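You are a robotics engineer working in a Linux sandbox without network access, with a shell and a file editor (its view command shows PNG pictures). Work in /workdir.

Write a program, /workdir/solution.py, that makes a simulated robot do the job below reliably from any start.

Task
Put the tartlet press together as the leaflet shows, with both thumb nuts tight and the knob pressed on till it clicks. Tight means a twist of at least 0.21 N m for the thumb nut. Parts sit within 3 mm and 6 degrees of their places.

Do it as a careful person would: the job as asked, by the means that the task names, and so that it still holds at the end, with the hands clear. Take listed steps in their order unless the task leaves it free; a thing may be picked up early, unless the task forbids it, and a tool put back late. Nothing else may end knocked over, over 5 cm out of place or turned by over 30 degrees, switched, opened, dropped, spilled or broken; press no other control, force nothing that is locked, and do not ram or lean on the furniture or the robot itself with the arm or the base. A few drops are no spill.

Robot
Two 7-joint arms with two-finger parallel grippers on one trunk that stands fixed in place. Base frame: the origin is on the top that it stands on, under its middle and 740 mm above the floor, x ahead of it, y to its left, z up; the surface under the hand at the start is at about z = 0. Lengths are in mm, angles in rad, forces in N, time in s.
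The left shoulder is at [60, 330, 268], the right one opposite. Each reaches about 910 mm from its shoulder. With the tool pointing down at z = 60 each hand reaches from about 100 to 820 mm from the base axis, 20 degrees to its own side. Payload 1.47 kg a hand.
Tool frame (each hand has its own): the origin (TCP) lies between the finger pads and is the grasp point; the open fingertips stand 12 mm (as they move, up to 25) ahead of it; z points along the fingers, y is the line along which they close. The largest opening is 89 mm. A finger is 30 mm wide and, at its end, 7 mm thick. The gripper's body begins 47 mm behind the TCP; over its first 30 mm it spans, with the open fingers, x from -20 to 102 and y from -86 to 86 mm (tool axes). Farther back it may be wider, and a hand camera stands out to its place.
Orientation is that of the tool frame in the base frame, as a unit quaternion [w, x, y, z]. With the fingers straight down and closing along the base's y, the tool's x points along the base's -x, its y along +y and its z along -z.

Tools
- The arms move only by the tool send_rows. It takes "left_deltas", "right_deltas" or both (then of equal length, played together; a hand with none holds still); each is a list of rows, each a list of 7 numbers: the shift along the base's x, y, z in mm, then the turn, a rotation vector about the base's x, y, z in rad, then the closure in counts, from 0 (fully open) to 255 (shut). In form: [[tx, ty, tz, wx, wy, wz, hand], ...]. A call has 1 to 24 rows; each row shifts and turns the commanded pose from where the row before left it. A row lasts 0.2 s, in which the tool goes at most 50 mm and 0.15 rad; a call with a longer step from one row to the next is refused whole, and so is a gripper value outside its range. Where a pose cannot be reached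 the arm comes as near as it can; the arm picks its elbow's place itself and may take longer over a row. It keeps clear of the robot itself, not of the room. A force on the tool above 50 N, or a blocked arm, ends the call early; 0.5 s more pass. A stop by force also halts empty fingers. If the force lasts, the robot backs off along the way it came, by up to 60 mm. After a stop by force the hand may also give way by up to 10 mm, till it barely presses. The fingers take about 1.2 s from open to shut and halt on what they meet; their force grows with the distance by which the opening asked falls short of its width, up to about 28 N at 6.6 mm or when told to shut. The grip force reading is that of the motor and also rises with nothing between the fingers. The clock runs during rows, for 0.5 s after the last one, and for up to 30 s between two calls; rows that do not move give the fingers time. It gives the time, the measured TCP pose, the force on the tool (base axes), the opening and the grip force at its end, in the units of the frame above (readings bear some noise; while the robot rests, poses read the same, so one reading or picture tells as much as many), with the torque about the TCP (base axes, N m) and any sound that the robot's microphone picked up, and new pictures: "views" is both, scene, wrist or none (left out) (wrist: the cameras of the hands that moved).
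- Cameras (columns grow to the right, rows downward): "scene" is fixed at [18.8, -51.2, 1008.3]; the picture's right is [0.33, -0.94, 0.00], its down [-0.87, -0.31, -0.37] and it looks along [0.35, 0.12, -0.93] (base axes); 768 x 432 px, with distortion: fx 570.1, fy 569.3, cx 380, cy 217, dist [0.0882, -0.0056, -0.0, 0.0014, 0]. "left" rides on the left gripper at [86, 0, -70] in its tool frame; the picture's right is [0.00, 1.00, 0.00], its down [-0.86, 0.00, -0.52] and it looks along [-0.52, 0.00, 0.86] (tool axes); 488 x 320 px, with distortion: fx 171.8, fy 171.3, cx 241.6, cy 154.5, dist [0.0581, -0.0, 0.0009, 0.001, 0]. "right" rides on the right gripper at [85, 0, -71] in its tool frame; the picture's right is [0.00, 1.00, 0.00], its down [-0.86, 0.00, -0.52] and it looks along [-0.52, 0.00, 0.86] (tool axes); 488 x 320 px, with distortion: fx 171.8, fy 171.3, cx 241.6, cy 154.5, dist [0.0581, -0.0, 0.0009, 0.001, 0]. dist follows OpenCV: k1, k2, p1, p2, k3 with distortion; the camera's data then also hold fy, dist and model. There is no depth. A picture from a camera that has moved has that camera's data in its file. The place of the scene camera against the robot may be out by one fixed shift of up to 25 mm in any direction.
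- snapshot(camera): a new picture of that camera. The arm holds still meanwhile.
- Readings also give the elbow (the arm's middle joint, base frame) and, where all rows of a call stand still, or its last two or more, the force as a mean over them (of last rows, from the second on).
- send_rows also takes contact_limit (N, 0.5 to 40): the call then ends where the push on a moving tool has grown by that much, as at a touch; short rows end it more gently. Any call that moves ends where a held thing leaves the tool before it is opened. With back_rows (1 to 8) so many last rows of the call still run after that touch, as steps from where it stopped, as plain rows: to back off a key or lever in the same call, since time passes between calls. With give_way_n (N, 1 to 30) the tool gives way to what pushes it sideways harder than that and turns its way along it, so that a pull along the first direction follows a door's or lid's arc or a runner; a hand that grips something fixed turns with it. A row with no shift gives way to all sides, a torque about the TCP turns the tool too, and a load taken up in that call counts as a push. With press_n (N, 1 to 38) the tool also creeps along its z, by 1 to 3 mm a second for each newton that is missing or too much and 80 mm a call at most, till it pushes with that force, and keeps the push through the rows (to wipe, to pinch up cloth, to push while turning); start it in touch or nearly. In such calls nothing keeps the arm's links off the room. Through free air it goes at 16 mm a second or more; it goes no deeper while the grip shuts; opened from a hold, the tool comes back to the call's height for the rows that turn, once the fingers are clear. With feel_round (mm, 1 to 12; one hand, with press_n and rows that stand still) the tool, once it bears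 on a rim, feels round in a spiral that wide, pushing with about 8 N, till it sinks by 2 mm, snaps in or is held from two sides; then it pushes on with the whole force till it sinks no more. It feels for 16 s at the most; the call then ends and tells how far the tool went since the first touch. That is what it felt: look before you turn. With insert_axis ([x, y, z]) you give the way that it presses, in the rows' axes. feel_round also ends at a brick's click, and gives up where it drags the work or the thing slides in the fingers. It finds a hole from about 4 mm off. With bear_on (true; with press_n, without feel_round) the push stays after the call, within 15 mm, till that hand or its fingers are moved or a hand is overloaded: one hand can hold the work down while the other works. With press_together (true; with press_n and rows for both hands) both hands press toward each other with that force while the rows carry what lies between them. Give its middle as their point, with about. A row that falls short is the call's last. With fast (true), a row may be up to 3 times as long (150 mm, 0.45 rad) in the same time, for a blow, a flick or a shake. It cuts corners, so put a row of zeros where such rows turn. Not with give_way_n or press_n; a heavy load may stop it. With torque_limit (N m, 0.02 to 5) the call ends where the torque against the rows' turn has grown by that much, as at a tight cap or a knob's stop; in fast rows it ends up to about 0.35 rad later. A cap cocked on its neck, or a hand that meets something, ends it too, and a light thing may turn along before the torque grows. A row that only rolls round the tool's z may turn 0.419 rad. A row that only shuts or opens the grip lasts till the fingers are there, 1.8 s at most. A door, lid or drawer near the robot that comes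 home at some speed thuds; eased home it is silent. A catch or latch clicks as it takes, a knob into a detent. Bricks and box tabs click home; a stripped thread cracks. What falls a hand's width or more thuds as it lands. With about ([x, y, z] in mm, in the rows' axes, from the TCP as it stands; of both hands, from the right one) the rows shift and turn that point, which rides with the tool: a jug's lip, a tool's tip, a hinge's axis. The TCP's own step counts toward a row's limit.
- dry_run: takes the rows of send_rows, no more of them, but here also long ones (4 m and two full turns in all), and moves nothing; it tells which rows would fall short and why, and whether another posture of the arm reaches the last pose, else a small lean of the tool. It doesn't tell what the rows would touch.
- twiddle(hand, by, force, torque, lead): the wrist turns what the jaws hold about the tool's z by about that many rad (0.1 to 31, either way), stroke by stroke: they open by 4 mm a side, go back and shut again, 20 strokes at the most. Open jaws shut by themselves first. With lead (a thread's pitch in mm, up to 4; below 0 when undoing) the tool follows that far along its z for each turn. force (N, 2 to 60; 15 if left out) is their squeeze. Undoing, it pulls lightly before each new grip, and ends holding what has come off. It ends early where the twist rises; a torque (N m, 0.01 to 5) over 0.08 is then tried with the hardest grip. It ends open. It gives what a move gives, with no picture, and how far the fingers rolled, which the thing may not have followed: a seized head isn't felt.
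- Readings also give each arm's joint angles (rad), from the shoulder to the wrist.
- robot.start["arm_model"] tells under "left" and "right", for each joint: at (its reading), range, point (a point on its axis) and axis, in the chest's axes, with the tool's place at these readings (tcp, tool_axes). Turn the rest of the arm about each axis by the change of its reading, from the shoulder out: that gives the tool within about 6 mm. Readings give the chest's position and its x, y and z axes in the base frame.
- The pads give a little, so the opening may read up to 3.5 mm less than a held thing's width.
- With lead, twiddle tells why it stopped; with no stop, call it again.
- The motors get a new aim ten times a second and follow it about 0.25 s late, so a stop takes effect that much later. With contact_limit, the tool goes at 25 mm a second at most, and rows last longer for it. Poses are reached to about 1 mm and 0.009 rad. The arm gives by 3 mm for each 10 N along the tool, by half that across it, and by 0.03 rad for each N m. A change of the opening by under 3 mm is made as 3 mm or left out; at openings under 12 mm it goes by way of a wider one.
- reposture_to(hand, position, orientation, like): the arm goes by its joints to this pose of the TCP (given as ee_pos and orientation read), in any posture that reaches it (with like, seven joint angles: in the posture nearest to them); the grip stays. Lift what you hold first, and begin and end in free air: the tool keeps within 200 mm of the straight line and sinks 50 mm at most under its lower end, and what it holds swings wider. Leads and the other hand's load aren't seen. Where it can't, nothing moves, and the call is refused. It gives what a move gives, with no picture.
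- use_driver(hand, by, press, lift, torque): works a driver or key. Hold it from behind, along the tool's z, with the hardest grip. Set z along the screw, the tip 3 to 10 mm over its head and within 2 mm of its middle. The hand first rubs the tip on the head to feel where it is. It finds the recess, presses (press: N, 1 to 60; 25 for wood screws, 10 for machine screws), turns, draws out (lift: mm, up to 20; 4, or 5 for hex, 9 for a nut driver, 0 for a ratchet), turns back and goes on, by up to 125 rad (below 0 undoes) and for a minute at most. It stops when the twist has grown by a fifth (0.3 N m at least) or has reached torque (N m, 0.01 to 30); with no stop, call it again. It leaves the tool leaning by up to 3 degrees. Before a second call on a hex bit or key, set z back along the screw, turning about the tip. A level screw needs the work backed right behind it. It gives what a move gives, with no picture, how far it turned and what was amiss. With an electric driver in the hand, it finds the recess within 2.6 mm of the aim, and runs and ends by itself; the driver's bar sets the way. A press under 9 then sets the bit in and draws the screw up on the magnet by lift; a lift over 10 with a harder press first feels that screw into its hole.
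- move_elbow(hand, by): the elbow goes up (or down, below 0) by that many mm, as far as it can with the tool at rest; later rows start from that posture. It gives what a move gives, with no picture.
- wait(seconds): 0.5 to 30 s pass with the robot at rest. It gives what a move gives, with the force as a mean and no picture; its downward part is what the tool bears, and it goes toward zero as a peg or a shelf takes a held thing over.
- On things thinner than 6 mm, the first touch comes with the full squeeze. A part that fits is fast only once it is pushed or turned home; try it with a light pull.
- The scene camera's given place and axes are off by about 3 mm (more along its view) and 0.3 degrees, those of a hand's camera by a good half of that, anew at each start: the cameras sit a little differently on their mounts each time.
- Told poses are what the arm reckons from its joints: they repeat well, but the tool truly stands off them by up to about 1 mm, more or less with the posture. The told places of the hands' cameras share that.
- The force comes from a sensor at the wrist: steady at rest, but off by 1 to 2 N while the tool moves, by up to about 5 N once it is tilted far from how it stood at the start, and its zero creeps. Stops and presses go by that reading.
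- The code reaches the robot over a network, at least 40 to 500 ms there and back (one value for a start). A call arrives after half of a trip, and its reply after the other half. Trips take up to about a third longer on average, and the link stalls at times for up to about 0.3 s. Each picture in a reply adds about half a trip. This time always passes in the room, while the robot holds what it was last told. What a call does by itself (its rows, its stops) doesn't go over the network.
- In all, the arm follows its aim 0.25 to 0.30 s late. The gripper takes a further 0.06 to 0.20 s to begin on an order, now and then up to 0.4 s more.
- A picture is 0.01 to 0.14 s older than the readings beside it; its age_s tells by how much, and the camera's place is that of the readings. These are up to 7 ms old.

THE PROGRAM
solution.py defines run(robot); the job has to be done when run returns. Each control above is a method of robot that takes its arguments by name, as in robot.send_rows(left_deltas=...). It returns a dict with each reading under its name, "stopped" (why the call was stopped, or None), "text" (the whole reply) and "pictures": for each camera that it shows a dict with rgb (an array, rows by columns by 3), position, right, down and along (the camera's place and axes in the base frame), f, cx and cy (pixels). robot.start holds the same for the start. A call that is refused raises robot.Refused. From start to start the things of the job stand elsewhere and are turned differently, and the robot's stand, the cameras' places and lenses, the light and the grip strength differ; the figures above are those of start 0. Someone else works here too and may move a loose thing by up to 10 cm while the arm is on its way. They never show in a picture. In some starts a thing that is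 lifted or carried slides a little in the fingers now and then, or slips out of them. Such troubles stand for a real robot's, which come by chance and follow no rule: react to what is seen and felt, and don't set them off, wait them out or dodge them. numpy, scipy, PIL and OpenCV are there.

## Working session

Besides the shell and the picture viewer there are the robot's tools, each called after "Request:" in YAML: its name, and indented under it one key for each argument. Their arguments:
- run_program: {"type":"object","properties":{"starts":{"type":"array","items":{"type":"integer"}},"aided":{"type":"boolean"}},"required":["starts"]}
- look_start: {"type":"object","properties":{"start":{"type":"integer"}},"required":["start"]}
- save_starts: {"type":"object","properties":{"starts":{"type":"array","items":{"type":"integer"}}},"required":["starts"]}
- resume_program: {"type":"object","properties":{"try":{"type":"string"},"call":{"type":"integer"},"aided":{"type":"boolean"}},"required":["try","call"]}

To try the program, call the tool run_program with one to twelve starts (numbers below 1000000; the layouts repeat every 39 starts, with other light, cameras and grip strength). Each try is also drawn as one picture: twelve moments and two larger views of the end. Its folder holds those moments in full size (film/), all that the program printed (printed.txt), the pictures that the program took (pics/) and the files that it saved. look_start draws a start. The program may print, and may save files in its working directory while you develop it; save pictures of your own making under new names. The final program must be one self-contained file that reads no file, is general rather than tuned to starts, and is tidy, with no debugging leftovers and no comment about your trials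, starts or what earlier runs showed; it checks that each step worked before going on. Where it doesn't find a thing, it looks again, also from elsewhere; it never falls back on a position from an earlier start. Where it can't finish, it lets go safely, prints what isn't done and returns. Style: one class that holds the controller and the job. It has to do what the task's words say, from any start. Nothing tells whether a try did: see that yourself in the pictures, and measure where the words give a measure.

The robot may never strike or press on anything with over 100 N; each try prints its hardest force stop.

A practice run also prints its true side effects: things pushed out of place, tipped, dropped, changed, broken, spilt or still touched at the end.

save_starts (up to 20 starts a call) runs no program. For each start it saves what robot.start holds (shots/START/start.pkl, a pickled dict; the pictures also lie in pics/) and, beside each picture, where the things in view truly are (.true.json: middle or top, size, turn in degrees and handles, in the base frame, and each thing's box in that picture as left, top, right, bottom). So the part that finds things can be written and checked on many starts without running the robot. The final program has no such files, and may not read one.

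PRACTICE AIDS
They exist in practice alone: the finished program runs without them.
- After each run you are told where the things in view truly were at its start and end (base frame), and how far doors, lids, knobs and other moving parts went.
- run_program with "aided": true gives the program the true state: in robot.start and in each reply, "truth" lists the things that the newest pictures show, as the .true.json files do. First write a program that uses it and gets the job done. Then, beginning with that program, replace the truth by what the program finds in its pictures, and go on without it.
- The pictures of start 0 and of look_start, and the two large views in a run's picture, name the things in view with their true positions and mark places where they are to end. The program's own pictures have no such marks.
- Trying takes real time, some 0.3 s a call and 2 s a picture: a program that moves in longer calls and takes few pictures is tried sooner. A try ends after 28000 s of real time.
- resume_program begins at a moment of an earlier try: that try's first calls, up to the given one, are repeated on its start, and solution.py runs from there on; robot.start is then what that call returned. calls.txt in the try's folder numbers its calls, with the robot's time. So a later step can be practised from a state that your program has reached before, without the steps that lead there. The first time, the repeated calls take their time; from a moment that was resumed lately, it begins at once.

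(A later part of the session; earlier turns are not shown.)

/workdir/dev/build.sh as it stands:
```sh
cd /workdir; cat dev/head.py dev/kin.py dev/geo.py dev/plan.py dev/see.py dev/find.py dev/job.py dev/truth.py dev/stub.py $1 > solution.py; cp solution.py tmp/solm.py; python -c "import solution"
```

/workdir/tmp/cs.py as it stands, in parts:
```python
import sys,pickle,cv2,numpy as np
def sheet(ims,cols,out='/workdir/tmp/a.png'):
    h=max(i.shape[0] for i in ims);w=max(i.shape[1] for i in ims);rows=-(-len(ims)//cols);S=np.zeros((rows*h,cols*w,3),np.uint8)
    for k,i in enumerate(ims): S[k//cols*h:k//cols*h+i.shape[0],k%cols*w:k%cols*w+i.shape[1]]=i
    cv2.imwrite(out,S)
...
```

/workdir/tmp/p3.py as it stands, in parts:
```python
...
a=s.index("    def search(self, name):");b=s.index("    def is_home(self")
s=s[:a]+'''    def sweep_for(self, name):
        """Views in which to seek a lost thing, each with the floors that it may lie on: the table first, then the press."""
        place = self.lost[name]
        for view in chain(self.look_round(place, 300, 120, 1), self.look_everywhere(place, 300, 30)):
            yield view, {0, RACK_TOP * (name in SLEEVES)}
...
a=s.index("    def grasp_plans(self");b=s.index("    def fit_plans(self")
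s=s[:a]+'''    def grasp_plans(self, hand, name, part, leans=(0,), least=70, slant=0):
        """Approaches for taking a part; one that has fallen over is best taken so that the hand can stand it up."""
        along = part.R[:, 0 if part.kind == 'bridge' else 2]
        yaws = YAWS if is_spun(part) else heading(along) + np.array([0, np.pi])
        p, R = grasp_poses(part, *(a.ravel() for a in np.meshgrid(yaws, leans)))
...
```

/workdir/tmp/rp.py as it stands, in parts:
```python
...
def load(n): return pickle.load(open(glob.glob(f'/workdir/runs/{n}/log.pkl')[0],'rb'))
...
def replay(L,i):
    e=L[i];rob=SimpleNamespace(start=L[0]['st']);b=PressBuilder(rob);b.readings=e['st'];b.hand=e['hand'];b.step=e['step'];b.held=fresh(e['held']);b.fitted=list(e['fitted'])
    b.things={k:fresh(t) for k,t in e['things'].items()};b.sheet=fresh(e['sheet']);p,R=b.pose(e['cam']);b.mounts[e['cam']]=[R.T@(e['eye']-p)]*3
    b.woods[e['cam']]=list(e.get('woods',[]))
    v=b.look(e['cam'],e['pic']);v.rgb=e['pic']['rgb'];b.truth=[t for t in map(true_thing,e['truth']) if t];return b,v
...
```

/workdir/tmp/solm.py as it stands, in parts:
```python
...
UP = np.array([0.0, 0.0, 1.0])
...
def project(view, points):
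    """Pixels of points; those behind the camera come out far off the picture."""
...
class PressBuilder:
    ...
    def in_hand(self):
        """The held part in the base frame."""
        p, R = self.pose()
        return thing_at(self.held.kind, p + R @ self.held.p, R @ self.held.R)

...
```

```bash
cd /workdir; cat dev/truth.py dev/stub.py dev/x_drop.py; cat tmp/sm.py; cat tmp/rp.py
```

```text
NAMES={'tartlet press base':'base','press die':'die','fluted tartlet tin':'tin','press punch':'punch','spacer sleeve':'sleeve','press bridge':'bridge','guide bush':'bush','stop ring':'ring','thumb nut':'nut','palm knob':'knob','leaflet':'leaflet','peg rack':'rack'}
def true_thing(t):
    k=NAMES.get(t['name'])
    if k is None: return None
    R=rot_z(np.radians(t['yaw']));p=np.array([*t['centre'][:2],t['foot_top_z'][0]],float)
    if k=='leaflet': p=p-R[:,1]*96.5
    th=thing_at(k,p,R);th.tilt=t['tilt'];th.centre=np.array(t['centre']);return th


import pickle,time
MODE=dict(survey=False)
class Aided(PressBuilder):
    def __init__(s,robot):
        super().__init__(robot);s.log=[];s.t0=time.time();s.c0=time.process_time();s.truth=[];s.stack=[]
    def say(s,*a): print(f"[{s.readings['clock']:.0f}|{time.process_time()-s.c0:.0f}]",*a,flush=True,file=open('notes.txt','a'))
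    def command(s,control,**k):
        if time.time()-s.t0>3300: raise SystemError('too long')
        try: return super().command(control,**k)
        except s.robot.Refused as e: s.say('REFUSED',e,k.get('hand'),s.reading('joint angles',k.get('hand')).round(2).tolist(),np.round(k.get('like',0),2).tolist());raise
        finally:
            r=s.readings;extra={a:b for a,b in r.items() if not(a.startswith(('left','right','chest')) or a in('truth','text','pictures','clock','stopped','arm_model','stops so far'))}
            opt={a:b for a,b in k.items() if a in('contact_limit','press_n','feel_round','torque_limit')}
            if (opt and 'torque_limit' not in opt) or extra or r['stopped']: s.say('   ',opt,s.reading('ee_pos'),'F',s.reading('contact_force'),'w',s.reading('gripper_width'),(r['stopped'] or '')[:110],extra or '')
    def reposture(s,hand,q):
        s.trace.append(link_frames(hand,np.linspace(s.reading('joint angles',hand),q,8))[7][0]);ok=super().reposture(hand,q);d=np.abs(s.reading('joint angles',hand)-q).max()
        if d>.15: s.say('posture off',hand,round(d,2),q.round(2),s.reading('joint angles',hand))
        return ok
    def go_to_start_of(s,plans):
        p=super().go_to_start_of(plans)
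        if not p: s.say('NO WAY',len(plans));return p
        s.say('plan',p.hand,p.p.round(),'yaw',round(heading(p.R[:,0]),2),'lean',round(np.arcsin(p.R[2,0]),2),'rise',round(p.rise),'cost',round(p.cost,1));return p
    def travel(s,hand,goal):
        s.trace=[];ok=super().travel(hand,goal)
        if s.held and hand==s.hand and s.trace:
            P=np.vstack(s.trace);d=cdist(P[:,:2],TABLE[s.bare][:,:2]).min(1).max()
            if P[:,2].max()>380 or d>70: s.say('CARRY top',P[:,2].max().round(),'off table',d.round(),'length',norm(np.diff(P,axis=0),axis=1).sum().round())
        return ok
    def look(s,hand=None,picture=None):
        hand=hand or s.hand;r=s.robot.start
        if picture is None: r=s.robot.snapshot(camera=hand);picture=r['pictures'][hand]
        s.truth=[t for t in map(true_thing,r.get('truth',[])) if t];cp=lambda t:t and thing_at(t.kind,t.p,t.R)
        e=dict(tag='/'.join(s.stack),cam=hand,pic=picture,truth=r.get('truth',[]),st={k:v for k,v in s.readings.items() if k not in('pictures','truth','text','arm_model')},held=cp(s.held),hand=s.hand,fitted=list(s.fitted),things={k:cp(v) for k,v in s.things.items()},sheet=cp(s.sheet),step=s.step)
        e['woods']=list(s.woods[hand]);s.log.append(e);before=s.held
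        v=super().look(hand,picture);e['eye']=v.eye
        if s.held:
            t=s.near(s.in_hand());d=t and s.pose()[1].T@(s.mid(s.in_hand())-t.centre)
            if s.held is not before or t and norm(d)>2.5: s.say(f'HELD #{len(s.log)-1}',s.held.kind,'moved' if s.held is not before else 'kept',(s.held.p-before.p).round(1),'tilt',round(np.degrees(np.arccos(s.in_hand().R[2,2]))),'| err',t and d.round(1),'true tilt',t and t.tilt)
        return v
    def mid(s,t): return t.p+t.R[:,2]*{'base':POST_TOP,'punch':116.5,'rack':12}.get(t.kind,t.pieces[0].outline[:,1].max())/2
    def near(s,t): return min([u for u in s.truth if u.kind==t.kind],key=lambda u:norm(u.centre-s.mid(t)),default=None)
    def err(s,t):
        u=s.near(t)
        if not u: return '?'
        d=(s.mid(t)-u.centre)[:2].round(1).tolist();tl=round(np.degrees(np.arccos(min(1,t.R[2,2]))))
        return f'{d}'+(f' yaw {np.degrees(wrap(heading(t.R[:,0])-heading(u.R[:,0]),np.pi)):.1f}' if t.kind in('base','bridge','rack') else '')+(f' tilt {tl}/{u.tilt}' if tl or u.tilt else '')
    def note(s,name,thing,view):
        old=s.things.get(name);super().note(name,thing,view);u=s.near(thing)
        if old and norm(old.p-thing.p)>9 or s.truth and (not u or norm((s.mid(thing)-u.centre)[:2])>8): s.say(f'NOTE #{len(s.log)-1}',name,old and old.p.round(),'->',thing.p.round(),'err',s.err(thing))
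    def check(s,name,view,planned):
        super().check(name,view,planned)
        s.say(f'  check #{len(s.log)-1}',name,'z',round(s.pose()[0][2]),'err',s.err(s.things[name]),'' if s.things[name] is not planned else 'NOT UPDATED')
    def is_home(s,name,view):
        ok=super().is_home(name,view);f=placed([view],s.on_press(name),3)
        s.say(f'HOME #{len(s.log)-1}',name,ok,round(f.sureness,2),'shown',round(f.shown,2),'true',(lambda u:u and (u.centre-s.mid(s.on_press(name))).round(1))(s.near(s.on_press(name))));return ok
    def survey(s):
        try: super().survey()
        finally:
            T=[t for e in s.log for t in map(true_thing,e['truth']) if t];s.truth=T
            lf=[t for t in T if t.kind=='leaflet']
            s.say('SURVEY views',len(s.log),'sheet',s.sheet and lf and ((s.sheet.p-lf[0].p).round()[:2],round(np.degrees(wrap(heading(s.sheet.R[:,0])-heading(lf[0].R[:,0]))))),'missing',[n for n in(*SOUGHT,'rack') if n not in s.things],
                  'errs',{n:(lambda u:u and round(norm((s.mid(t)-u.centre)[:2]),1))(s.near(t)) for n,t in s.things.items()})
        if MODE['survey']: raise SystemError('survey only')
    def save(s): pickle.dump(s.log,open('log.pkl','wb'))
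def _wrap(n):
    f=getattr(Aided,n)
    def g(s,*a,**k):
        s.stack.append(n)
        if n!='survey': s.say('>>',n,*[x for x in a if isinstance(x,str)])
        try: return f(s,*a,**k)
        except RuntimeError as e:
            if len(s.stack)==1: s.say('TROUBLE',n,e)
            raise
        finally: s.stack.pop()
    setattr(Aided,n,g)
for _n in('look_from_start','survey','search','take','fit','set_down','fasten_again','withdraw'): _wrap(_n)
def run(robot):
    b=Aided(robot)
    try: b.run()
    except SystemError as e: b.say('GAVE UP',e)
    except Exception:
        import traceback;b.say('CRASH',traceback.format_exc())
    finally: b.save();b.say('end',b.fitted)

class Dropper(Aided):
    def drop(s,name,rnd,leans,near):
        s.take(name)
        for _ in range(30):
            o=list(s.things.values());o=s.things['base'] if rnd.random()<.2 else o[rnd.integers(len(o))]
            spot=o.p*(1,1,0)+rot_z(rnd.uniform(0,7))[:,0]*rnd.uniform(25,90)*(1+(o.kind=='base')) if near else s.free_spots(120)[rnd.integers(20)]
            if norm(spot-MIDDLE)>330: continue
            R=pointing_down(YAWS,rnd.choice(leans));p=np.tile(spot+UP*(rnd.uniform(190,270) if near else rnd.uniform(100,200)),(24,1))
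            if s.go_to_start_of(approaches(s.hand,p,R,60,s.obstacles(s.hand,other_parked=True),0,0)): break
        s.held=None;s.grip(OPEN);s.robot.wait(seconds=1.5);s.look();s.lost[name]=s.pose()[0]
        T=sorted([t for t in s.truth if t.kind==kind_of(name)],key=lambda t:norm(t.centre[:2]-s.pose()[0][:2]))
        s.say('DROPPED',name,[(t.centre.round().tolist(),t.tilt) for t in T]);return T and T[0].tilt
    def recover(s,name,limit=8):
        clear=True;t0=s.readings['clock']
        for _ in range(30):
            try:
                if not clear: clear=True;s.get_clear()
                if s.held and s.held.R[2,2]<=-.98:
                    s.look();t=s.near(s.in_hand());s.say('RESULT',name,'held; true tilt',t and t.tilt,'after',round(s.readings['clock']-t0),'s, troubles',s.troubles);s.set_down(name);break
                s.advance(name)
            except (RuntimeError,s.robot.Refused) as e:
                s.troubles+=1;clear=False
                if s.troubles>limit or 'not found' in str(e): s.say('RESULT',name,'FAILED',e);break
        else: s.say('RESULT',name,'FAILED endless')
        s.get_clear()
        if s.held: s.let_go()
        s.save()
    def run(s):
        s.look_from_start();s.survey();seed=int(abs(s.things['base'].p[0])*77);rnd=np.random.default_rng(seed);names=['die','tin','punch','sleeve 1','bridge','nut 1','bush','ring','knob'];rnd.shuffle(names)
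        if FLIP:
            for name in('nut 1','nut 2','tin'):
                for k in range(4):
                    s.step,s.troubles,s.lost,s.tried=name,0,{},[]
                    try:
                        tilt=s.drop(name,rnd,[1.0,1.2,1.4],False)
                        if tilt and tilt>150: s.search(name);break
                        s.recover(name)
                    except (RuntimeError,s.robot.Refused) as e: s.say('SKIP',name,e);s.get_clear();s.recover(name)
            s.say('FLIPPED',[(t.kind,t.tilt) for t in s.truth if t.tilt])
            for name in STEPS: s.do_step(name)
            return s.withdraw()
        for name in names:
            s.step,s.troubles,s.lost,s.tried=name,1,{},[]
            try: s.drop(name,rnd,[0,0,.3,.6,-.3,.9],True)
            except (RuntimeError,s.robot.Refused) as e:
                s.say('SKIP',name,e);s.get_clear()
            s.recover(name)
Aided0,Aided=Aided,Dropper
FLIP=False
import sys,re,glob,collections,numpy as np
D=collections.defaultdict(list);H=collections.defaultdict(list)
for f in sorted(glob.glob(f'/workdir/runs/{sys.argv[1]}/notes.txt')):
    n=f.split('/')[-2];T=open(f).read().splitlines();last=None
    for a,b in zip(T,T[1:]+['']):
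        m=re.search(r'check #(\d+) (\w+)( \d)? z (\d+) err \[(.*?), (.*?)\]',a)
        if m: last=(m[2],np.hypot(float(m[5]),float(m[6])),n,m[1])
        if last and (re.search('>> fit',a) and last[0]!='base' or 'contact_limit' in a and last[0]=='base'): D[last[0]].append(last[1:]);last=None
        m=re.search(r'HOME #(\d+) (\w+)( \d)? (\w+) (\S+) shown (\S+) true (.*)',a)
        if m:
            tr=None if m[7]=='None' else np.abs(np.array(m[7].strip('[]').split(),float)).max()<4;H[m[2],tr].append(float(m[5]))
            if (m[4]=='True')!=bool(tr): print(n,a)
        if 'SURVEY' in a: print(n,re.sub(r'np.float64|array','',a).split('errs')[0],'max err',max([float(x) for x in re.findall(r'float64\((.*?)\)',a.split('errs')[1])]+[0]),'None' in a.split('errs')[1])
        if 'CRASH' in a or 'GAVE' in a: print(n,a)
for k,v in D.items(): a=np.array([x[0] for x in v]);print(k,len(a),'median',np.median(a).round(1),'worst',[(round(float(x[0]),1),x[1][4:],x[2]) for x in sorted(v)[::-1][:3]])
print({k:(min(v) if k[1] else max(v)) for k,v in sorted(H.items(),key=str)})
import os;os.environ['OMP_NUM_THREADS']=os.environ['OPENBLAS_NUM_THREADS']='1'
import sys,pickle,glob,time;sys.path[:0]=['/workdir/tmp']
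from solm import *
from cs import sheet,lab
np.set_printoptions(suppress=True,precision=2,linewidth=200)
def load(n): return pickle.load(open(glob.glob(f'/workdir/runs/{n}/log.pkl')[0],'rb'))
def logs(pat):
    for f in sorted(glob.glob(f'/workdir/runs/{pat}/log.pkl')): yield f.split('/')[-2],pickle.load(open(f,'rb'))
def fresh(t): return t and thing_at(t.kind,t.p,t.R)
def replay(L,i):
    e=L[i];rob=SimpleNamespace(start=L[0]['st']);b=PressBuilder(rob);b.readings=e['st'];b.hand=e['hand'];b.step=e['step'];b.held=fresh(e['held']);b.fitted=list(e['fitted'])
    b.things={k:fresh(t) for k,t in e['things'].items()};b.sheet=fresh(e['sheet']);p,R=b.pose(e['cam']);b.mounts[e['cam']]=[R.T@(e['eye']-p)]*3
    b.woods[e['cam']]=list(e.get('woods',[]))
    v=b.look(e['cam'],e['pic']);v.rgb=e['pic']['rgb'];b.truth=[t for t in map(true_thing,e['truth']) if t];return b,v
def draw(view,things,k=4,crop=None,col=(0,255,0),text=None):
    im=cv2.resize(view.rgb[:,:,::-1],None,fx=k,fy=k,interpolation=cv2.INTER_CUBIC);Q=[]
    for t in things:
        P=edges_in(view,t)[0];q=(project(view,P)+.5)*k;Q.append(q)
        for a in q: cv2.circle(im,(int(a[0]),int(a[1])),1,col,-1)
    if crop:
        q=np.vstack(Q) if Q else [];m=((q.min(0)+q.max(0))/2).astype(int) if len(q) else np.array([244*k,160*k]);w=max(crop//2,int(np.ptp(q,axis=0).max()*.7)) if len(q) else crop
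        im=cv2.copyMakeBorder(im,w,w,w,w,0)[m[1]:m[1]+2*w,m[0]:m[0]+2*w];im=cv2.resize(im,(2*crop,2*crop),interpolation=cv2.INTER_AREA)
    im=np.ascontiguousarray(im)
    if text: cv2.putText(im,text,(3,13),0,.45,(255,255,0),1)
    return im
```

```bash
cd /workdir; sed -i 's/^FLIP=False/FLIP=True/' dev/x_drop.py; sh dev/build.sh dev/x_drop.py; tail -3 solution.py
```

```text
            s.recover(name)
Aided0,Aided=Aided,Dropper
FLIP=True
```

Request:
run_program:
  starts: [230,241,252]
  aided: true

```text
start 230: the program ran to its end; ended at 2304 s after 1493 calls; force stops 0; side effects: tp nut1 is still touched; tp nut1 was dropped, not set down; tp nut0 was dropped, not set down; picture: runs/021_start230/film.png
truly, at the start (base frame, mm): tartlet press base middle [320.0, 173.0, 67.0], turned -133.0 degrees; press die middle [514.0, 200.0, 12.0], turned 60.0 degrees; fluted tartlet tin middle [599.0, 279.0, 11.0], turned -179.0 degrees; press punch middle [210.0, 430.0, 58.0], turned 115.0 degrees; spacer sleeve middle [567.0, 454.0, 52.0], turned -117.0 degrees; spacer sleeve middle [530.0, 382.0, 52.0], turned -117.0 degrees; press bridge middle [279.0, -225.0, 8.0], turned 62.0 degrees; guide bush middle [346.0, 34.0, 12.0], turned -8.0 degrees; thumb nut middle [282.0, -25.0, 7.0], turned 92.0 degrees; thumb nut middle [397.0, 307.0, 7.0], turned 107.0 degrees; palm knob middle [122.0, 72.0, 18.0], turned 45.0 degrees; leaflet middle [602.0, 11.0, 133.0], turned -141.0 degrees; peg rack middle [548.0, 418.0, 17.0], turned -117.0 degrees
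truly, at the end (base frame, mm): tartlet press base middle [320.0, 174.0, 67.0], turned -133.0 degrees; press die middle [320.0, 173.0, 33.0], turned 92.0 degrees; fluted tartlet tin middle [321.0, 174.0, 44.0], turned 141.0 degrees; press punch middle [320.0, 173.0, 93.0], turned -81.0 degrees; spacer sleeve middle [363.0, 219.0, 61.0], turned -174.0 degrees; press bridge middle [321.0, 173.0, 109.0], turned 47.0 degrees; guide bush middle [346.0, 34.0, 12.0], turned -8.0 degrees; thumb nut middle [-16.0, -194.0, 7.0], turned 168.0 degrees; thumb nut middle [362.0, 219.0, 128.0], turned 50.0 degrees; palm knob middle [122.0, 72.0, 18.0], turned 45.0 degrees; peg rack middle [548.0, 418.0, 17.0], turned -117.0 degrees; leaflet middle [602.0, 11.0, 133.0], turned -141.0 degrees
tin: the part slipped out of the fingers
tin: the part slipped out of the fingers
tin: the part slipped out of the fingers
tin: the part slipped out of the fingers
tin: the part slipped out of the fingers
tin: the part slipped out of the fingers
tin: the part slipped out of the fingers
tin: the part slipped out of the fingers
tin: the part slipped out of the fingers
tin: the part slipped out of the fingers
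tin: the part slipped out of the fingers

start 241: the program ran to its end; ended at 2429 s after 1514 calls; force stops 0; side effects: tp nut1 was dropped, not set down; tp nut0 was dropped, not set down; picture: runs/021_start241/film.png
truly, at the start (base frame, mm): tartlet press base middle [301.0, 213.0, 67.0], turned -99.0 degrees; press die middle [172.0, 218.0, 12.0], turned 47.0 degrees; fluted tartlet tin middle [130.0, 509.0, 11.0], turned 11.0 degrees; press punch middle [454.0, 237.0, 58.0], turned 106.0 degrees; spacer sleeve middle [331.0, 533.0, 52.0], turned -111.0 degrees; spacer sleeve middle [302.0, 459.0, 52.0], turned -111.0 degrees; press bridge middle [418.0, 11.0, 8.0], turned 83.0 degrees; guide bush middle [277.0, 53.0, 12.0], turned -52.0 degrees; stop ring middle [282.0, -227.0, 5.0], turned 170.0 degrees; thumb nut middle [357.0, -232.0, 7.0], turned -43.0 degrees; thumb nut middle [355.0, -36.0, 7.0], turned 167.0 degrees; palm knob middle [129.0, 34.0, 18.0], turned -39.0 degrees; leaflet middle [633.0, 367.0, 133.0], turned -86.0 degrees; peg rack middle [316.0, 496.0, 17.0], turned -111.0 degrees
truly, at the end (base frame, mm):

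start 252: the program ran to its end; ended at 2236 s after 1156 calls; force stops 0; side effects: none; picture: runs/021_start252/film.png
truly, at the start (base frame, mm): tartlet press base middle [144.0, 160.0, 67.0], turned -88.0 degrees; press die middle [292.0, 240.0, 12.0], turned 4.0 degrees; fluted tartlet tin middle [428.0, 529.0, 11.0], turned 149.0 degrees; press punch middle [362.0, 121.0, 58.0], turned -41.0 degrees; spacer sleeve middle [298.0, 552.0, 52.0], turned -118.0 degrees; spacer sleeve middle [260.0, 481.0, 52.0], turned -118.0 degrees; press bridge middle [368.0, -18.0, 8.0], turned -126.0 degrees; guide bush middle [281.0, 112.0, 12.0], turned 103.0 degrees; stop ring middle [217.0, 27.0, 5.0], turned 71.0 degrees; thumb nut middle [394.0, 236.0, 7.0], turned -130.0 degrees; thumb nut middle [366.0, 379.0, 7.0], turned -66.0 degrees; palm knob middle [183.0, -154.0, 18.0], turned -33.0 degrees; peg rack middle [279.0, 517.0, 17.0], turned -118.0 degrees; leaflet middle [604.0, 328.0, 133.0], turned -94.0 degrees
truly, at the end (base frame, mm): tartlet press base middle [177.0, 145.0, 67.0], turned -83.0 degrees; press die middle [176.0, 145.0, 33.0], turned -32.0 degrees; fluted tartlet tin middle [175.0, 144.0, 44.0], turned -116.0 degrees; press punch middle [174.0, 144.0, 93.0], turned 19.0 degrees; spacer sleeve middle [170.0, 206.0, 61.0], turned 85.0 degrees; spacer sleeve middle [185.0, 84.0, 61.0], turned -172.0 degrees; press bridge middle [177.0, 145.0, 109.0], turned -83.0 degrees; guide bush middle [281.0, 112.0, 12.0], turned 103.0 degrees; stop ring middle [217.0, 27.0, 5.0], turned 71.0 degrees; thumb nut middle [184.0, 84.0, 124.0], turned -90.0 degrees; thumb nut middle [170.0, 207.0, 124.0], turned -130.0 degrees;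 palm knob middle [183.0, -154.0, 18.0], turned -33.0 degrees
tin: the part slipped out of the fingers
tin: the part slipped out of the fingers
tin: the part slipped out of the fingers
tin: the part slipped out of the fingers
tin: the part slipped out of the fingers
tin: the part slipped out of the fingers
tin: the part slipped out of the fingers
tin: the part slipped out of the fingers
tin: the part slipped out of the fingers
tin: the part slipped out of the fingers
nut 2: the nut does not get tight
```

```bash
cd /workdir; for r in 230 241 252; do echo == $r; grep -E "DROPPED|RESULT|FLIPPED|SKIP|GAVE|CRASH|HOME|end " runs/021_start$r/notes.txt | cut -c1-170 | head -40; done
```

```text
== 230
[113|25] DROPPED nut 1 [([282.0, -25.0, 7.0], 0), ([359.0, -70.0, 14.0], 90)]
[306|61] RESULT nut 1 held; true tilt 0 after 193 s, troubles 2
[336|69] SKIP nut 1 the nut 1 is not where it was
[390|78] RESULT nut 1 held; true tilt 0 after 52 s, troubles 0
[432|86] DROPPED nut 1 [([282.0, -25.0, 7.0], 0), ([-23.0, -199.0, 14.0], 90)]
[610|139] RESULT nut 1 held; true tilt 180 after 178 s, troubles 1
[655|146] DROPPED nut 1 [([282.0, -25.0, 7.0], 0), ([250.0, -223.0, 15.0], 48)]
[780|167] RESULT nut 1 held; true tilt 0 after 125 s, troubles 1
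[827|175] DROPPED nut 2 [([127.0, -100.0, 14.0], 90), ([211.0, 52.0, 7.0], 0)]
[947|194] RESULT nut 2 held; true tilt 0 after 120 s, troubles 1
[992|201] DROPPED nut 2 [([-16.0, -194.0, 7.0], 180), ([211.0, 52.0, 7.0], 0)]
[1088|218] DROPPED tin [([153.0, -97.0, 11.0], 0)]
[1140|227] RESULT tin held; true tilt 1 after 52 s, troubles 0
[1180|231] DROPPED tin [([285.0, -6.0, 11.0], 0)]
[1226|240] RESULT tin held; true tilt 0 after 46 s, troubles 0
[1265|244] DROPPED tin [([158.0, 17.0, 11.0], 0)]
[1337|266] RESULT tin held; true tilt 0 after 72 s, troubles 0
[1378|271] DROPPED tin [([253.0, -131.0, 11.0], 180)]
[1403|275] FLIPPED [('tin', 180), ('nut', 180)]
[1438|278] HOME #191 die True 0.68 shown 0.79 true [ 1.  -0.5  0. ]
[2054|378] HOME #274 tin True 0.76 shown 1.0 true [ 0.7 -0.   0. ]
[2103|384] HOME #280 punch True 0.79 shown 1.0 true [-0.7 -0.8 -0.2]
[2148|387] HOME #286 sleeve 1 True 0.45 shown 0.85 true [0.5 0.3 0. ]
[2195|392] HOME #292 sleeve 2 True 0.57 shown 0.85 true [ 0.3 -0.9  0. ]
[2235|396] HOME #298 bridge True 0.73 shown 0.89 true [ 0.4 -0.1  0. ]
[2304|406] GAVE UP too long
[2304|406] end ['die', 'tin', 'punch', 'sleeve 1', 'sleeve 2', 'bridge', 'nut 1']
== 241
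[186|45] DROPPED nut 1 [([355.0, -36.0, 7.0], 0), ([427.0, -267.0, 14.0], 90)]
[319|68] RESULT nut 1 held; true tilt 180 after 133 s, troubles 1
[364|78] DROPPED nut 1 [([568.0, -80.0, 14.0], 90), ([355.0, -36.0, 7.0], 0)]
[480|98] RESULT nut 1 held; true tilt 180 after 117 s, troubles 1
[529|107] DROPPED nut 1 [([475.0, -90.0, 14.0], 90), ([355.0, -36.0, 7.0], 0)]
[649|126] RESULT nut 1 held; true tilt 180 after 120 s, troubles 1
[690|133] DROPPED nut 1 [([20.0, -106.0, 14.0], 90), ([355.0, -36.0, 7.0], 0)]
[811|155] RESULT nut 1 held; true tilt 180 after 121 s, troubles 1
[855|162] DROPPED nut 2 []
[913|173] RESULT nut 2 held; true tilt None after 57 s, troubles 0
[958|181] DROPPED nut 2 []
[1009|190] RESULT nut 2 held; true tilt None after 52 s, troubles 0
[1052|197] DROPPED nut 2 []
[1176|214] RESULT nut 2 held; true tilt None after 125 s, troubles 1
[1221|220] DROPPED nut 2 []
[1269|228] RESULT nut 2 held; true tilt None after 48 s, troubles 0
[1330|234] DROPPED tin []
[1501|256] RESULT tin held; true tilt None after 171 s, troubles 2
[1536|260] DROPPED tin []
[1917|321] RESULT tin held; true tilt None after 381 s, troubles 6
[1962|326] DROPPED tin []
[2215|372] RESULT tin held; true tilt None after 253 s, troubles 4
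[2259|377] DROPPED tin []
[2429|404] GAVE UP too long
[2429|404] end []
== 252
[122|33] SKIP nut 1 no hand reaches its place on the press
[122|34] RESULT nut 1 FAILED no hand reaches its place on the press
[122|34] SKIP nut 1 no hand reaches its place on the press
[122|35] RESULT nut 1 FAILED no hand reaches its place on the press
[122|35] SKIP nut 1 no hand reaches its place on the press
[122|35] RESULT nut 1 FAILED no hand reaches its place on the press
[122|36] SKIP nut 1 no hand reaches its place on the press
[122|36] RESULT nut 1 FAILED no hand reaches its place on the press
[165|40] DROPPED nut 2 [([346.0, -232.0, 7.0], 180), ([366.0, 379.0, 7.0], 0)]
[259|49] DROPPED tin [([517.0, -125.0, 11.0], 0)]
[325|58] RESULT tin held; true tilt 0 after 66 s, troubles 0
[374|63] DROPPED tin [([362.0, -129.0, 11.0], 0)]
[439|71] RESULT tin held; true tilt 0 after 65 s, troubles 0
[489|75] DROPPED tin [([470.0, 47.0, 11.0], 180)]
[536|82] FLIPPED [('tin', 180), ('nut', 180)]
[597|87] HOME #71 die True 0.69 shown 0.83 true [0.4 1.3 0. ]
[1402|180] HOME #157 tin True 0.77 shown 1.0 true [0.5 1.6 0. ]
[1472|184] HOME #163 punch True 0.79 shown 1.0 true [-2.6 -1.2 -0.2]
[1545|187] HOME #169 sleeve 1 True 0.61 shown 0.84 true [ 1.7 -0.   0. ]
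[1613|191] HOME #175 sleeve 2 True 0.56 shown 0.85 true [2.1 0.7 0. ]
[1668|194] HOME #181 bridge True 0.74 shown 0.88 true [0.9 0.4 0. ]
[1961|201] HOME #187 nut 1 True 0.55 shown 0.9 true [ 0.7 -1.1  0. ]
[2236|218] GAVE UP too long
[2236|218] end ['die', 'tin', 'punch', 'sleeve 1', 'sleeve 2', 'bridge', 'nut 1', 'nut 2']
```

```bash
cd /workdir; grep -n -A70 "DROPPED tin" runs/021_start252/notes.txt | cut -c1-200 | head -120
```

```text
129:[259|49] DROPPED tin [([517.0, -125.0, 11.0], 0)]
130-[259|49] >> search tin
131-[265|50] plan left [ 508. -215.  300.] yaw -0.12 lean 0.4 rise 0 cost -0.4
132-[270|50] plan left [ 352. -213.  170.] yaw -0.32 lean 0.65 rise 0 cost -0.9
133-[274|51] plan left [429.  13. 170.] yaw 0.2 lean 0.65 rise 0 cost -1.1
134-[281|52] plan left [ 493. -275.  170.] yaw 0.2 lean 0.65 rise 0 cost -0.0
135-[282|56] >> take tin
136-[298|57] posture off right 0.15 [ 1.07 -0.09 -0.27  1.26  0.03  1.01 -1.59] [ 0.92  -0.082 -0.136  1.258  0.052  1.007 -1.602]
137-[301|57] plan right [ 517. -125.   36.] yaw 1.05 lean 0.0 rise 190 cost -1.1
138-[303|57]   check #36 tin z 227 err [1.1, -0.6] 
139-[309|58]   check #37 tin z 81 err [0.8, 0.1] 
140-[318|58]     {'contact_limit': 4} [ 517.6 -124.9   36.2] F [-0.2 -0.3 -0.6] w 71.9  
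141-[318|58]   check #38 tin z 36 err [0.7, 0.1] 
142-[325|58] RESULT tin held; true tilt 0 after 66 s, troubles 0
143-[325|58] >> set_down tin
144-[329|59] plan right [452. -92.  36.] yaw 1.05 lean 0.0 rise 150 cost -1.2
145-[335|60]     {'contact_limit': 3} [452.5 -91.9  36.6] F [-0.5 -0.2  0.1] w 53.5 stopped in row 10 (right hand): the force on the tool changed by as much as was asked; the commanded pose now  {'sto
146-[341|60] >> take tin
147-[344|61] plan right [453. -92.  36.] yaw 1.05 lean 0.0 rise 190 cost -1.1
148-[346|62]   check #42 tin z 226 err [1.5, -0.7] 
149-[352|62]   check #43 tin z 81 err [0.2, 0.1] 
150-[359|62]     {'contact_limit': 4} [452.9 -92.6  36.9] F [-0.4 -0.5 -0.6] w 72.3  
151-[359|62]   check #44 tin z 37 err [1.6, 0.2] 
152-[373|63] plan right [548. -44. 192.] yaw -0.79 lean 1.0 rise 0 cost -1.0
153-[374|63]     {} [548.2 -44.5 192.5] F [ 0.   0.6 -0.3] w 88.8  {'heard': 'thud'}
154:[374|63] DROPPED tin [([362.0, -129.0, 11.0], 0)]
155-[374|63] >> search tin
156-[380|63] plan right [473. -84. 300.] yaw -0.31 lean 0.4 rise 0 cost -1.3
157-[385|64] plan right [ 170. -175.  170.] yaw -0.97 lean 0.65 rise 0 cost -0.9
158-[395|64] plan right [ 528. -223.  170.] yaw 1.43 lean 0.65 rise 0 cost -1.2
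159-[406|65] plan right [311.  37. 170.] yaw -1.66 lean 0.65 rise 0 cost -0.5
160-[407|69] >> take tin
161-[415|70] plan right [ 362. -129.   36.] yaw -0.79 lean 0.0 rise 190 cost -0.8
162-[417|70]   check #50 tin z 227 err [1.4, -0.3] 
163-[422|71]   check #51 tin z 81 err [0.7, -0.0] 
164-[430|71]     {'contact_limit': 4} [ 362.4 -129.1   37.4] F [-0.3 -0.4 -0.5] w 71.9  
165-[430|71]   check #52 tin z 37 err [1.3, -0.0] 
166-[439|71] RESULT tin held; true tilt 0 after 65 s, troubles 0
167-[439|71] >> set_down tin
168-[444|72] plan right [ 404. -140.   37.] yaw 0.26 lean 0.0 rise 150 cost -1.1
169-[451|72]     {'contact_limit': 3} [ 404.1 -139.8   37.6] F [-0.3 -0.5  0.1] w 54.1 stopped in row 11 (right hand): the force on the tool changed by as much as was asked; the commanded pose now  {'
170-[457|72] >> take tin
171-[459|73] plan right [ 404. -140.   36.] yaw 0.26 lean 0.0 rise 190 cost -0.9
172-[461|74]   check #56 tin z 227 err [1.4, -0.9] 
173-[467|74]   check #57 tin z 81 err [0.8, 0.2] 
174-[474|74]     {'contact_limit': 4} [ 404.2 -140.8   36.1] F [-0.5 -0.2 -0.6] w 71.9  
175-[474|74]   check #58 tin z 36 err [1.3, -0.2] 
176-[487|75] plan right [ 500. -188.  161.] yaw -1.05 lean 1.0 rise 0 cost -1.1
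177-[489|75]     {} [ 500.1 -188.1  161.1] F [-0.2  0.8 -0.3] w 88.8  {'heard': 'thud'}
178:[489|75] DROPPED tin [([470.0, 47.0, 11.0], 180)]
179-[489|75] >> search tin
180-[499|75] plan right [ 485. -272.  300.] yaw 1.79 lean 0.4 rise 0 cost -1.3
181-[503|76] plan right [ 459. -270.  300.] yaw 1.91 lean 0.4 rise 0 cost -1.3
182-[508|77] plan right [ 605. -373.  300.] yaw 0.59 lean 0.4 rise 0 cost -0.6
183-[514|78] plan right [ 394. -140.  170.] yaw 1.98 lean 0.65 rise 0 cost -1.2
184-[526|79] plan right [302.  98. 170.] yaw -0.31 lean 0.65 rise 0 cost -1.2
185-[534|80] plan right [552. -97. 170.] yaw 1.29 lean 0.65 rise 0 cost -1.0
186-[536|82] FLIPPED [('tin', 180), ('nut', 180)]
187-[536|82] >> take die
188-[547|83] plan right [291. 239.  30.] yaw 0.0 lean 0.0 rise 190 cost 0.2
189-[549|84]   check #66 die z 220 err [-1.1, -1.2] 
190-[555|85]   check #67 die z 75 err [-0.6, -1.1] 
191-[562|85]     {'contact_limit': 4} [291.8 238.8  30.1] F [-0.5 -0.4 -0.1] w 75.9  
192-[562|85]   check #68 die z 30 err [0.1, -0.7] 
193-[572|85] >> fit die
194-[576|85] plan right [141. 159.  51.] yaw -0.79 lean 0.0 rise 169 cost 0.8
195-[576|86]   check #69 base z 220 err [-1.0, -0.5] yaw 0.9 
196-[580|86]   check #70 base z 68 err [-1.2, 0.0] yaw 0.5 
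197-[584|86]     {'contact_limit': 4} [143.1 159.9  54.6] F [-0.6 -0.4 -1.6] w 57.8 stopped in row 6 (right hand): the force on the tool changed by as much as was asked; the commanded pose now l {'sto
198-[586|86]     {'press_n': 6} [143.1 160.3  51.1] F [-0.9 -5.1  6.2] w 57.8  
199-[597|87]   check #71 base z 218 err [0.6, -1.3] yaw -0.2 
200-[597|87] HOME #71 die True 0.69 shown 0.83 true [0.4 1.3 0. ]
201-[597|87] >> take tin
202-[607|89] plan right [467.  47.  29.] yaw 3.14 lean -0.58 rise 190 cost 22.8
203-[609|89]   check #72 tin z 219 err [-0.8, -0.7] tilt 180/180 
204-[615|90]   check #73 tin z 74 err [-0.9, -0.1] tilt 180/180 
205-[622|90]     {'contact_limit': 4} [466.6  46.1  28.5] F [-0.3  0.2 -0.3] w 71.6  
206-[622|90]   check #74 tin z 28 err [-4.5, -0.1] tilt 180/180 
207-[631|90]     {} [461.9  45.7  75.6] F [-0.4  0.1 -0.4] w 0.0 stopped in row 4 (right hand): the held thing left the tool; the commanded pose is now the measured one {'stopped in row 4 (right hand)
208-[631|90] TROUBLE take the part slipped out of the fingers
209-[633|90] >> search tin
210-[637|90] plan right [547.  39. 300.] yaw 1.86 lean 0.4 rise 0 cost -1.0
211-[643|91] plan right [ 568. -135.  170.] yaw 1.59 lean 0.65 rise 0 cost -1.1
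212-[648|92] plan right [333. -39. 170.] yaw 1.71 lean 0.65 rise 0 cost -1.1
213-[654|92] plan right [646.  10. 170.] yaw 1.71 lean 0.65 rise 0 cost -0.3
214-[656|96] >> take tin
215-[667|99] plan right [488.  44.  29.] yaw -0.79 lean -0.58 rise 190 cost 23.0
216-[669|99]   check #79 tin z 219 err [-0.9, -0.5] tilt 180/180 
217-[674|99]   check #80 tin z 74 err [-1.0, -0.6] tilt 180/180 
218-[681|99]     {'contact_limit': 4} [488.2  44.1  29.2] F [-0.6 -0.4  0. ] w 72.3  
219-[681|100]   check #81 tin z 29 err [-0.2, 0.3] tilt 180/180 
220-[687|100]     {} [488.6  45.7 101.7] F [-0.7 -0.5  0.3] w 0.0 stopped in row 5 (right hand): the held thing left the tool; the commanded pose is now the measured one {'stopped in row 5 (right hand
221-[687|100] TROUBLE take the part slipped out of the fingers
222-[689|100] >> search tin
223-[699|100] plan left [549. 105. 300.] yaw -1.56 lean 0.4 rise 0 cost -1.0
224-[714|100] plan right [ 592. -107.  170.] yaw 1.39 lean 0.65 rise 0 cost -1.2
225-[728|101] plan left [501. 243. 170.] yaw -1.3 lean 0.65 rise 0 cost -0.9
226-[738|102] plan left [343. -57. 170.] yaw 0.3 lean 0.65 rise 0 cost -1.1
227-[739|104] >> take tin
228-[749|107] plan left [474.  54.  29.] yaw -2.09 lean -0.58 rise 190 cost 23.2
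229-[751|107]   check #86 tin z 219 err [0.4, 0.1] tilt 180/180 
230-[757|107]   check #87 tin z 74 err [-0.2, -0.2] tilt 180/180 
231-[764|107]     {'contact_limit': 4} [474.   53.9  29.4] F [-0.1 -0.3 -0.7] w 71.9  
232-[764|108]   check #88 tin z 29 err [-0.6, -1.0] tilt 180/180 
233-[773|108]     {} [473.8  53.2  85.4] F [-0.3 -0.4 -0.8] w 0.0 stopped in row 4 (left hand): the held thing left the tool; the commanded pose is now the measured one {'stopped in row 4 (left hand)'
234-[773|108] TROUBLE take the part slipped out of the fingers
235-[775|108] >> search tin
236-[777|108] plan left [469. 138. 300.] yaw -1.92 lean 0.4 rise 0 cost -1.2
237-[783|109] plan left [483. 263. 170.] yaw -1.19 lean 0.65 rise 0 cost -1.0
238-[792|110] plan left [350. -74. 170.] yaw 0.41 lean 0.65 rise 0 cost -0.8
239-[802|111] plan left [351. 165. 170.] yaw -1.87 lean 0.65 rise 0 cost -1.1
240-[803|113] >> take tin
241-[812|115] plan left [478.  60.  29.] yaw -1.57 lean -0.58 rise 190 cost 23.3
242-[814|116]   check #93 tin z 219 err [0.4, 0.5] tilt 180/180 
243-[820|116]   check #94 tin z 74 err [-0.1, 0.1] tilt 180/180 
244-[825|116]     {'contact_limit': 4} [478.5  59.7  28.8] F [-0.1 -0.2 -0.6] w 72.3  
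245-[825|116]   check #95 tin z 29 err [0.4, -2.2] tilt 180/180 
246-[834|116]     {} [478.2  57.9  76.3] F [-0.1 -0.2 -0.4] w 0.0 stopped in row 4 (left hand): the held thing left the tool; the commanded pose is now the measured one {'stopped in row 4 (left hand)'
247-[834|116] TROUBLE take the part slipped out of the fingers
248-[836|116] >> search tin
```

```bash
cd /workdir; grep -n -A75 "HOME #181 bridge" runs/021_start252/notes.txt | cut -c1-260 | head -100; tail -30 runs/021_start252/calls.txt | cut -c1-220
```

```text
434:[1668|194] HOME #181 bridge True 0.74 shown 0.88 true [0.9 0.4 0. ]
435-[1668|194] >> take nut 1
436-[1681|196] plan left [365. 377.  27.] yaw 1.83 lean 0.0 rise 190 cost 6.2
437-[1683|196]   check #182 nut 1 z 217 err [-1.2, -0.4] 
438-[1688|196]   check #183 nut 1 z 72 err [-0.5, 0.0] 
439-[1696|196]     {'contact_limit': 4} [365.7 379.6  27.9] F [-0.2 -1.  -0.6] w 46.5  
440-[1696|197]   check #184 nut 1 z 28 err [-0.7, 0.7] 
441-[1705|197] >> fit nut 1
442-[1710|197] REFUSED it found no way there; nothing moved left [1.13, -0.66, -0.52, 2.64, 1.17, 0.12, 0.76] [1.46, -0.67, -0.53, 2.61, 1.98, -0.54, 0.19]
443-[1710|197] REFUSED it found no way there; nothing moved left [1.13, -0.66, -0.52, 2.64, 1.17, 0.12, 0.76] [1.34, -0.67, -0.52, 2.62, 1.71, -0.32, 0.38]
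444-[1720|197] plan left [169. 206. 145.] yaw 1.31 lean -0.0 rise 75 cost 5.1
445-[1720|198]   check #185 base z 220 err [-1.2, -0.9] yaw -0.7 
446-[1722|198]   check #186 base z 171 err [-0.2, 0.2] yaw -0.4 
447-[1730|198]     {'contact_limit': 4} [170.  206.6 154.1] F [ 0.3 -1.  -0.3] w 27.7 stopped in row 6 (left hand): the force on the tool changed by as much as was asked; the commanded pose now li {'stopped in row 6 (left hand)': "the force on the tool changed
448-[1958|201]     {'torque_limit': 0.3} [168.8 206.2 146.7] F [ 0.2 -0.8 -0.6] w 27.7 stopped in row 5 (left hand): the torque grew by the amount asked; the commanded pose is now the measured one {'stopped in row 5 (left hand)': 'the torque grew by the amount
449-[1961|201]   check #187 base z 220 err [-0.6, 0.5] yaw -0.4 
450-[1961|201] HOME #187 nut 1 True 0.55 shown 0.9 true [ 0.7 -1.1  0. ]
451-[1961|201] >> take nut 2
452-[1976|206] plan left [ 346. -232.   27.] yaw -0.26 lean 0.0 rise 190 cost 2.4
453-[1978|207]   check #188 nut 2 z 217 err [0.3, -0.2] tilt 0/180 
454-[1983|207]   check #189 nut 2 z 73 err [0.5, -0.3] tilt 0/180 
455-[1991|207]     {'contact_limit': 4} [ 347.  -231.4   27. ] F [-0.2 -0.8 -0.3] w 47.2  
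456-[1991|207]   check #190 nut 2 z 27 err [1.4, -0.1] tilt 0/180 
457-[2000|207] >> fit nut 2
458-[2006|209] plan left [183.  83. 144.] yaw 1.57 lean -0.0 rise 75 cost 1.9
459-[2006|209]   check #191 base z 218 err [-1.0, 0.6] yaw -0.4 
460-[2008|210]   check #192 base z 170 err [-0.3, 0.6] yaw -0.6 
461-[2013|210]     {'contact_limit': 4} [183.9  83.5 158.4] F [ 0.3 -0.2 -0.5] w 28.7 stopped in row 5 (left hand): the force on the tool changed by as much as was asked; the commanded pose now li {'stopped in row 5 (left hand)': "the force on the tool changed
462-[2227|214] TROUBLE fit the nut does not get tight
463-[2229|214] >> fasten_again nut 2
464-[2234|218] plan left [184.  84. 144.] yaw 1.05 lean 0.0 rise 75 cost 2.4
465-[2236|218]   check #193 base z 220 err [-0.3, -0.6] yaw -0.7 
466-[2236|218] GAVE UP too long
467-[2236|218] end ['die', 'tin', 'punch', 'sleeve 1', 'sleeve 2', 'bridge', 'nut 1', 'nut 2']
1123 2166.7 s send_rows
1124 2171.0 s send_rows
1125 2173.0 s send_rows
1126 2177.0 s send_rows
1127 2178.3 s send_rows
1128 2180.1 s send_rows
1129 2182.1 s send_rows
1130 2186.4 s send_rows
1131 2188.8 s send_rows
1132 2192.8 s send_rows
1133 2194.0 s send_rows
1134 2195.8 s send_rows
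1135 2197.8 s send_rows
1136 2202.1 s send_rows
1137 2203.7 s send_rows
1138 2207.6 s send_rows
1139 2208.9 s send_rows
1140 2210.7 s send_rows
1141 2212.7 s send_rows
1142 2217.0 s send_rows
1143 2218.6 s send_rows
1144 2222.6 s send_rows
1145 2223.8 s send_rows
1146 2225.6 s send_rows
1147 2227.2 s send_rows
1148 2229.2 s send_rows
1149 2233.9 s reposture_to
1150 2234.4 s dry_run
1151 2235.6 s send_rows
1152 2236.0 s snapshot
```

View /workdir/runs/021_start252/film.png

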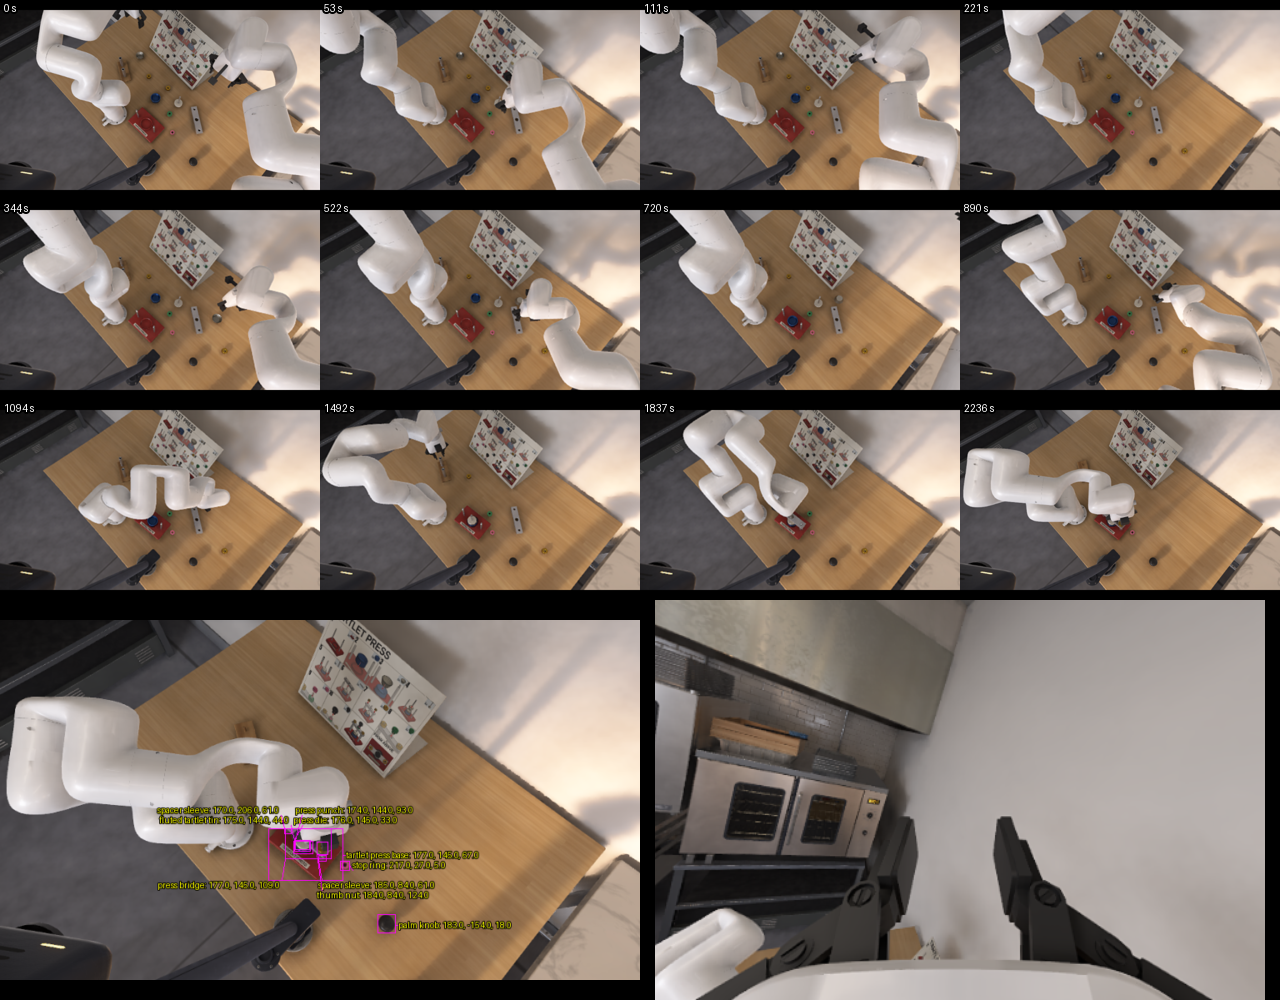

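```bash
cd /workdir; cat tmp/cs.py; cat > tmp/f1.py <<'E'
from rp import *
L=load('021_start252');ims=[]
for i in (182,183,184,185,186,188,189,190,191,192):
    b,v=replay(L,i);e=L[i]
    t=b.in_hand() if b.held else b.things[e['step']]
    q=project(v,(t.p+UP*7)[None])[0].astype(int);r=int(172*30/norm(t.p-v.eye))+2
    im=cv2.copyMakeBorder(v.rgb[:,:,::-1],r,r,r,r,0)[q[1]:q[1]+2*r,q[0]:q[0]+2*r]
    im=cv2.resize(im,(300,300),interpolation=cv2.INTER_CUBIC);cv2.putText(im,str(i),(3,13),0,.45,(255,255,0),1);ims.append(im)
cv2.imwrite('tmp/a.png',np.vstack([np.hstack(ims[:5]),np.hstack(ims[5:])]))
E
python tmp/f1.py 2>&1 | tail -3 || true; cd tmp; PYTHONPATH=. python -c "print(1)"
```

```text
import sys,pickle,cv2,numpy as np
def sheet(ims,cols,out='/workdir/tmp/a.png'):
    h=max(i.shape[0] for i in ims);w=max(i.shape[1] for i in ims);rows=-(-len(ims)//cols);S=np.zeros((rows*h,cols*w,3),np.uint8)
    for k,i in enumerate(ims): S[k//cols*h:k//cols*h+i.shape[0],k%cols*w:k%cols*w+i.shape[1]]=i
    cv2.imwrite(out,S)
def lab(im,t):
    im=np.ascontiguousarray(im);cv2.putText(im,t,(3,13),0,.45,(0,0,0),3);cv2.putText(im,t,(3,13),0,.45,(0,255,255),1);return im
if __name__=='__main__':
    L=pickle.load(open(f'/workdir/runs/{sys.argv[1]}/log.pkl','rb'))
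    if len(sys.argv)<3: print([(i,e['tag']) for i,e in enumerate(L)])
    else: sheet([lab(L[int(i)]['pic']['rgb'][:,:,::-1],i+' '+L[int(i)]['tag']) for i in sys.argv[3:]],int(sys.argv[2]))
1
```

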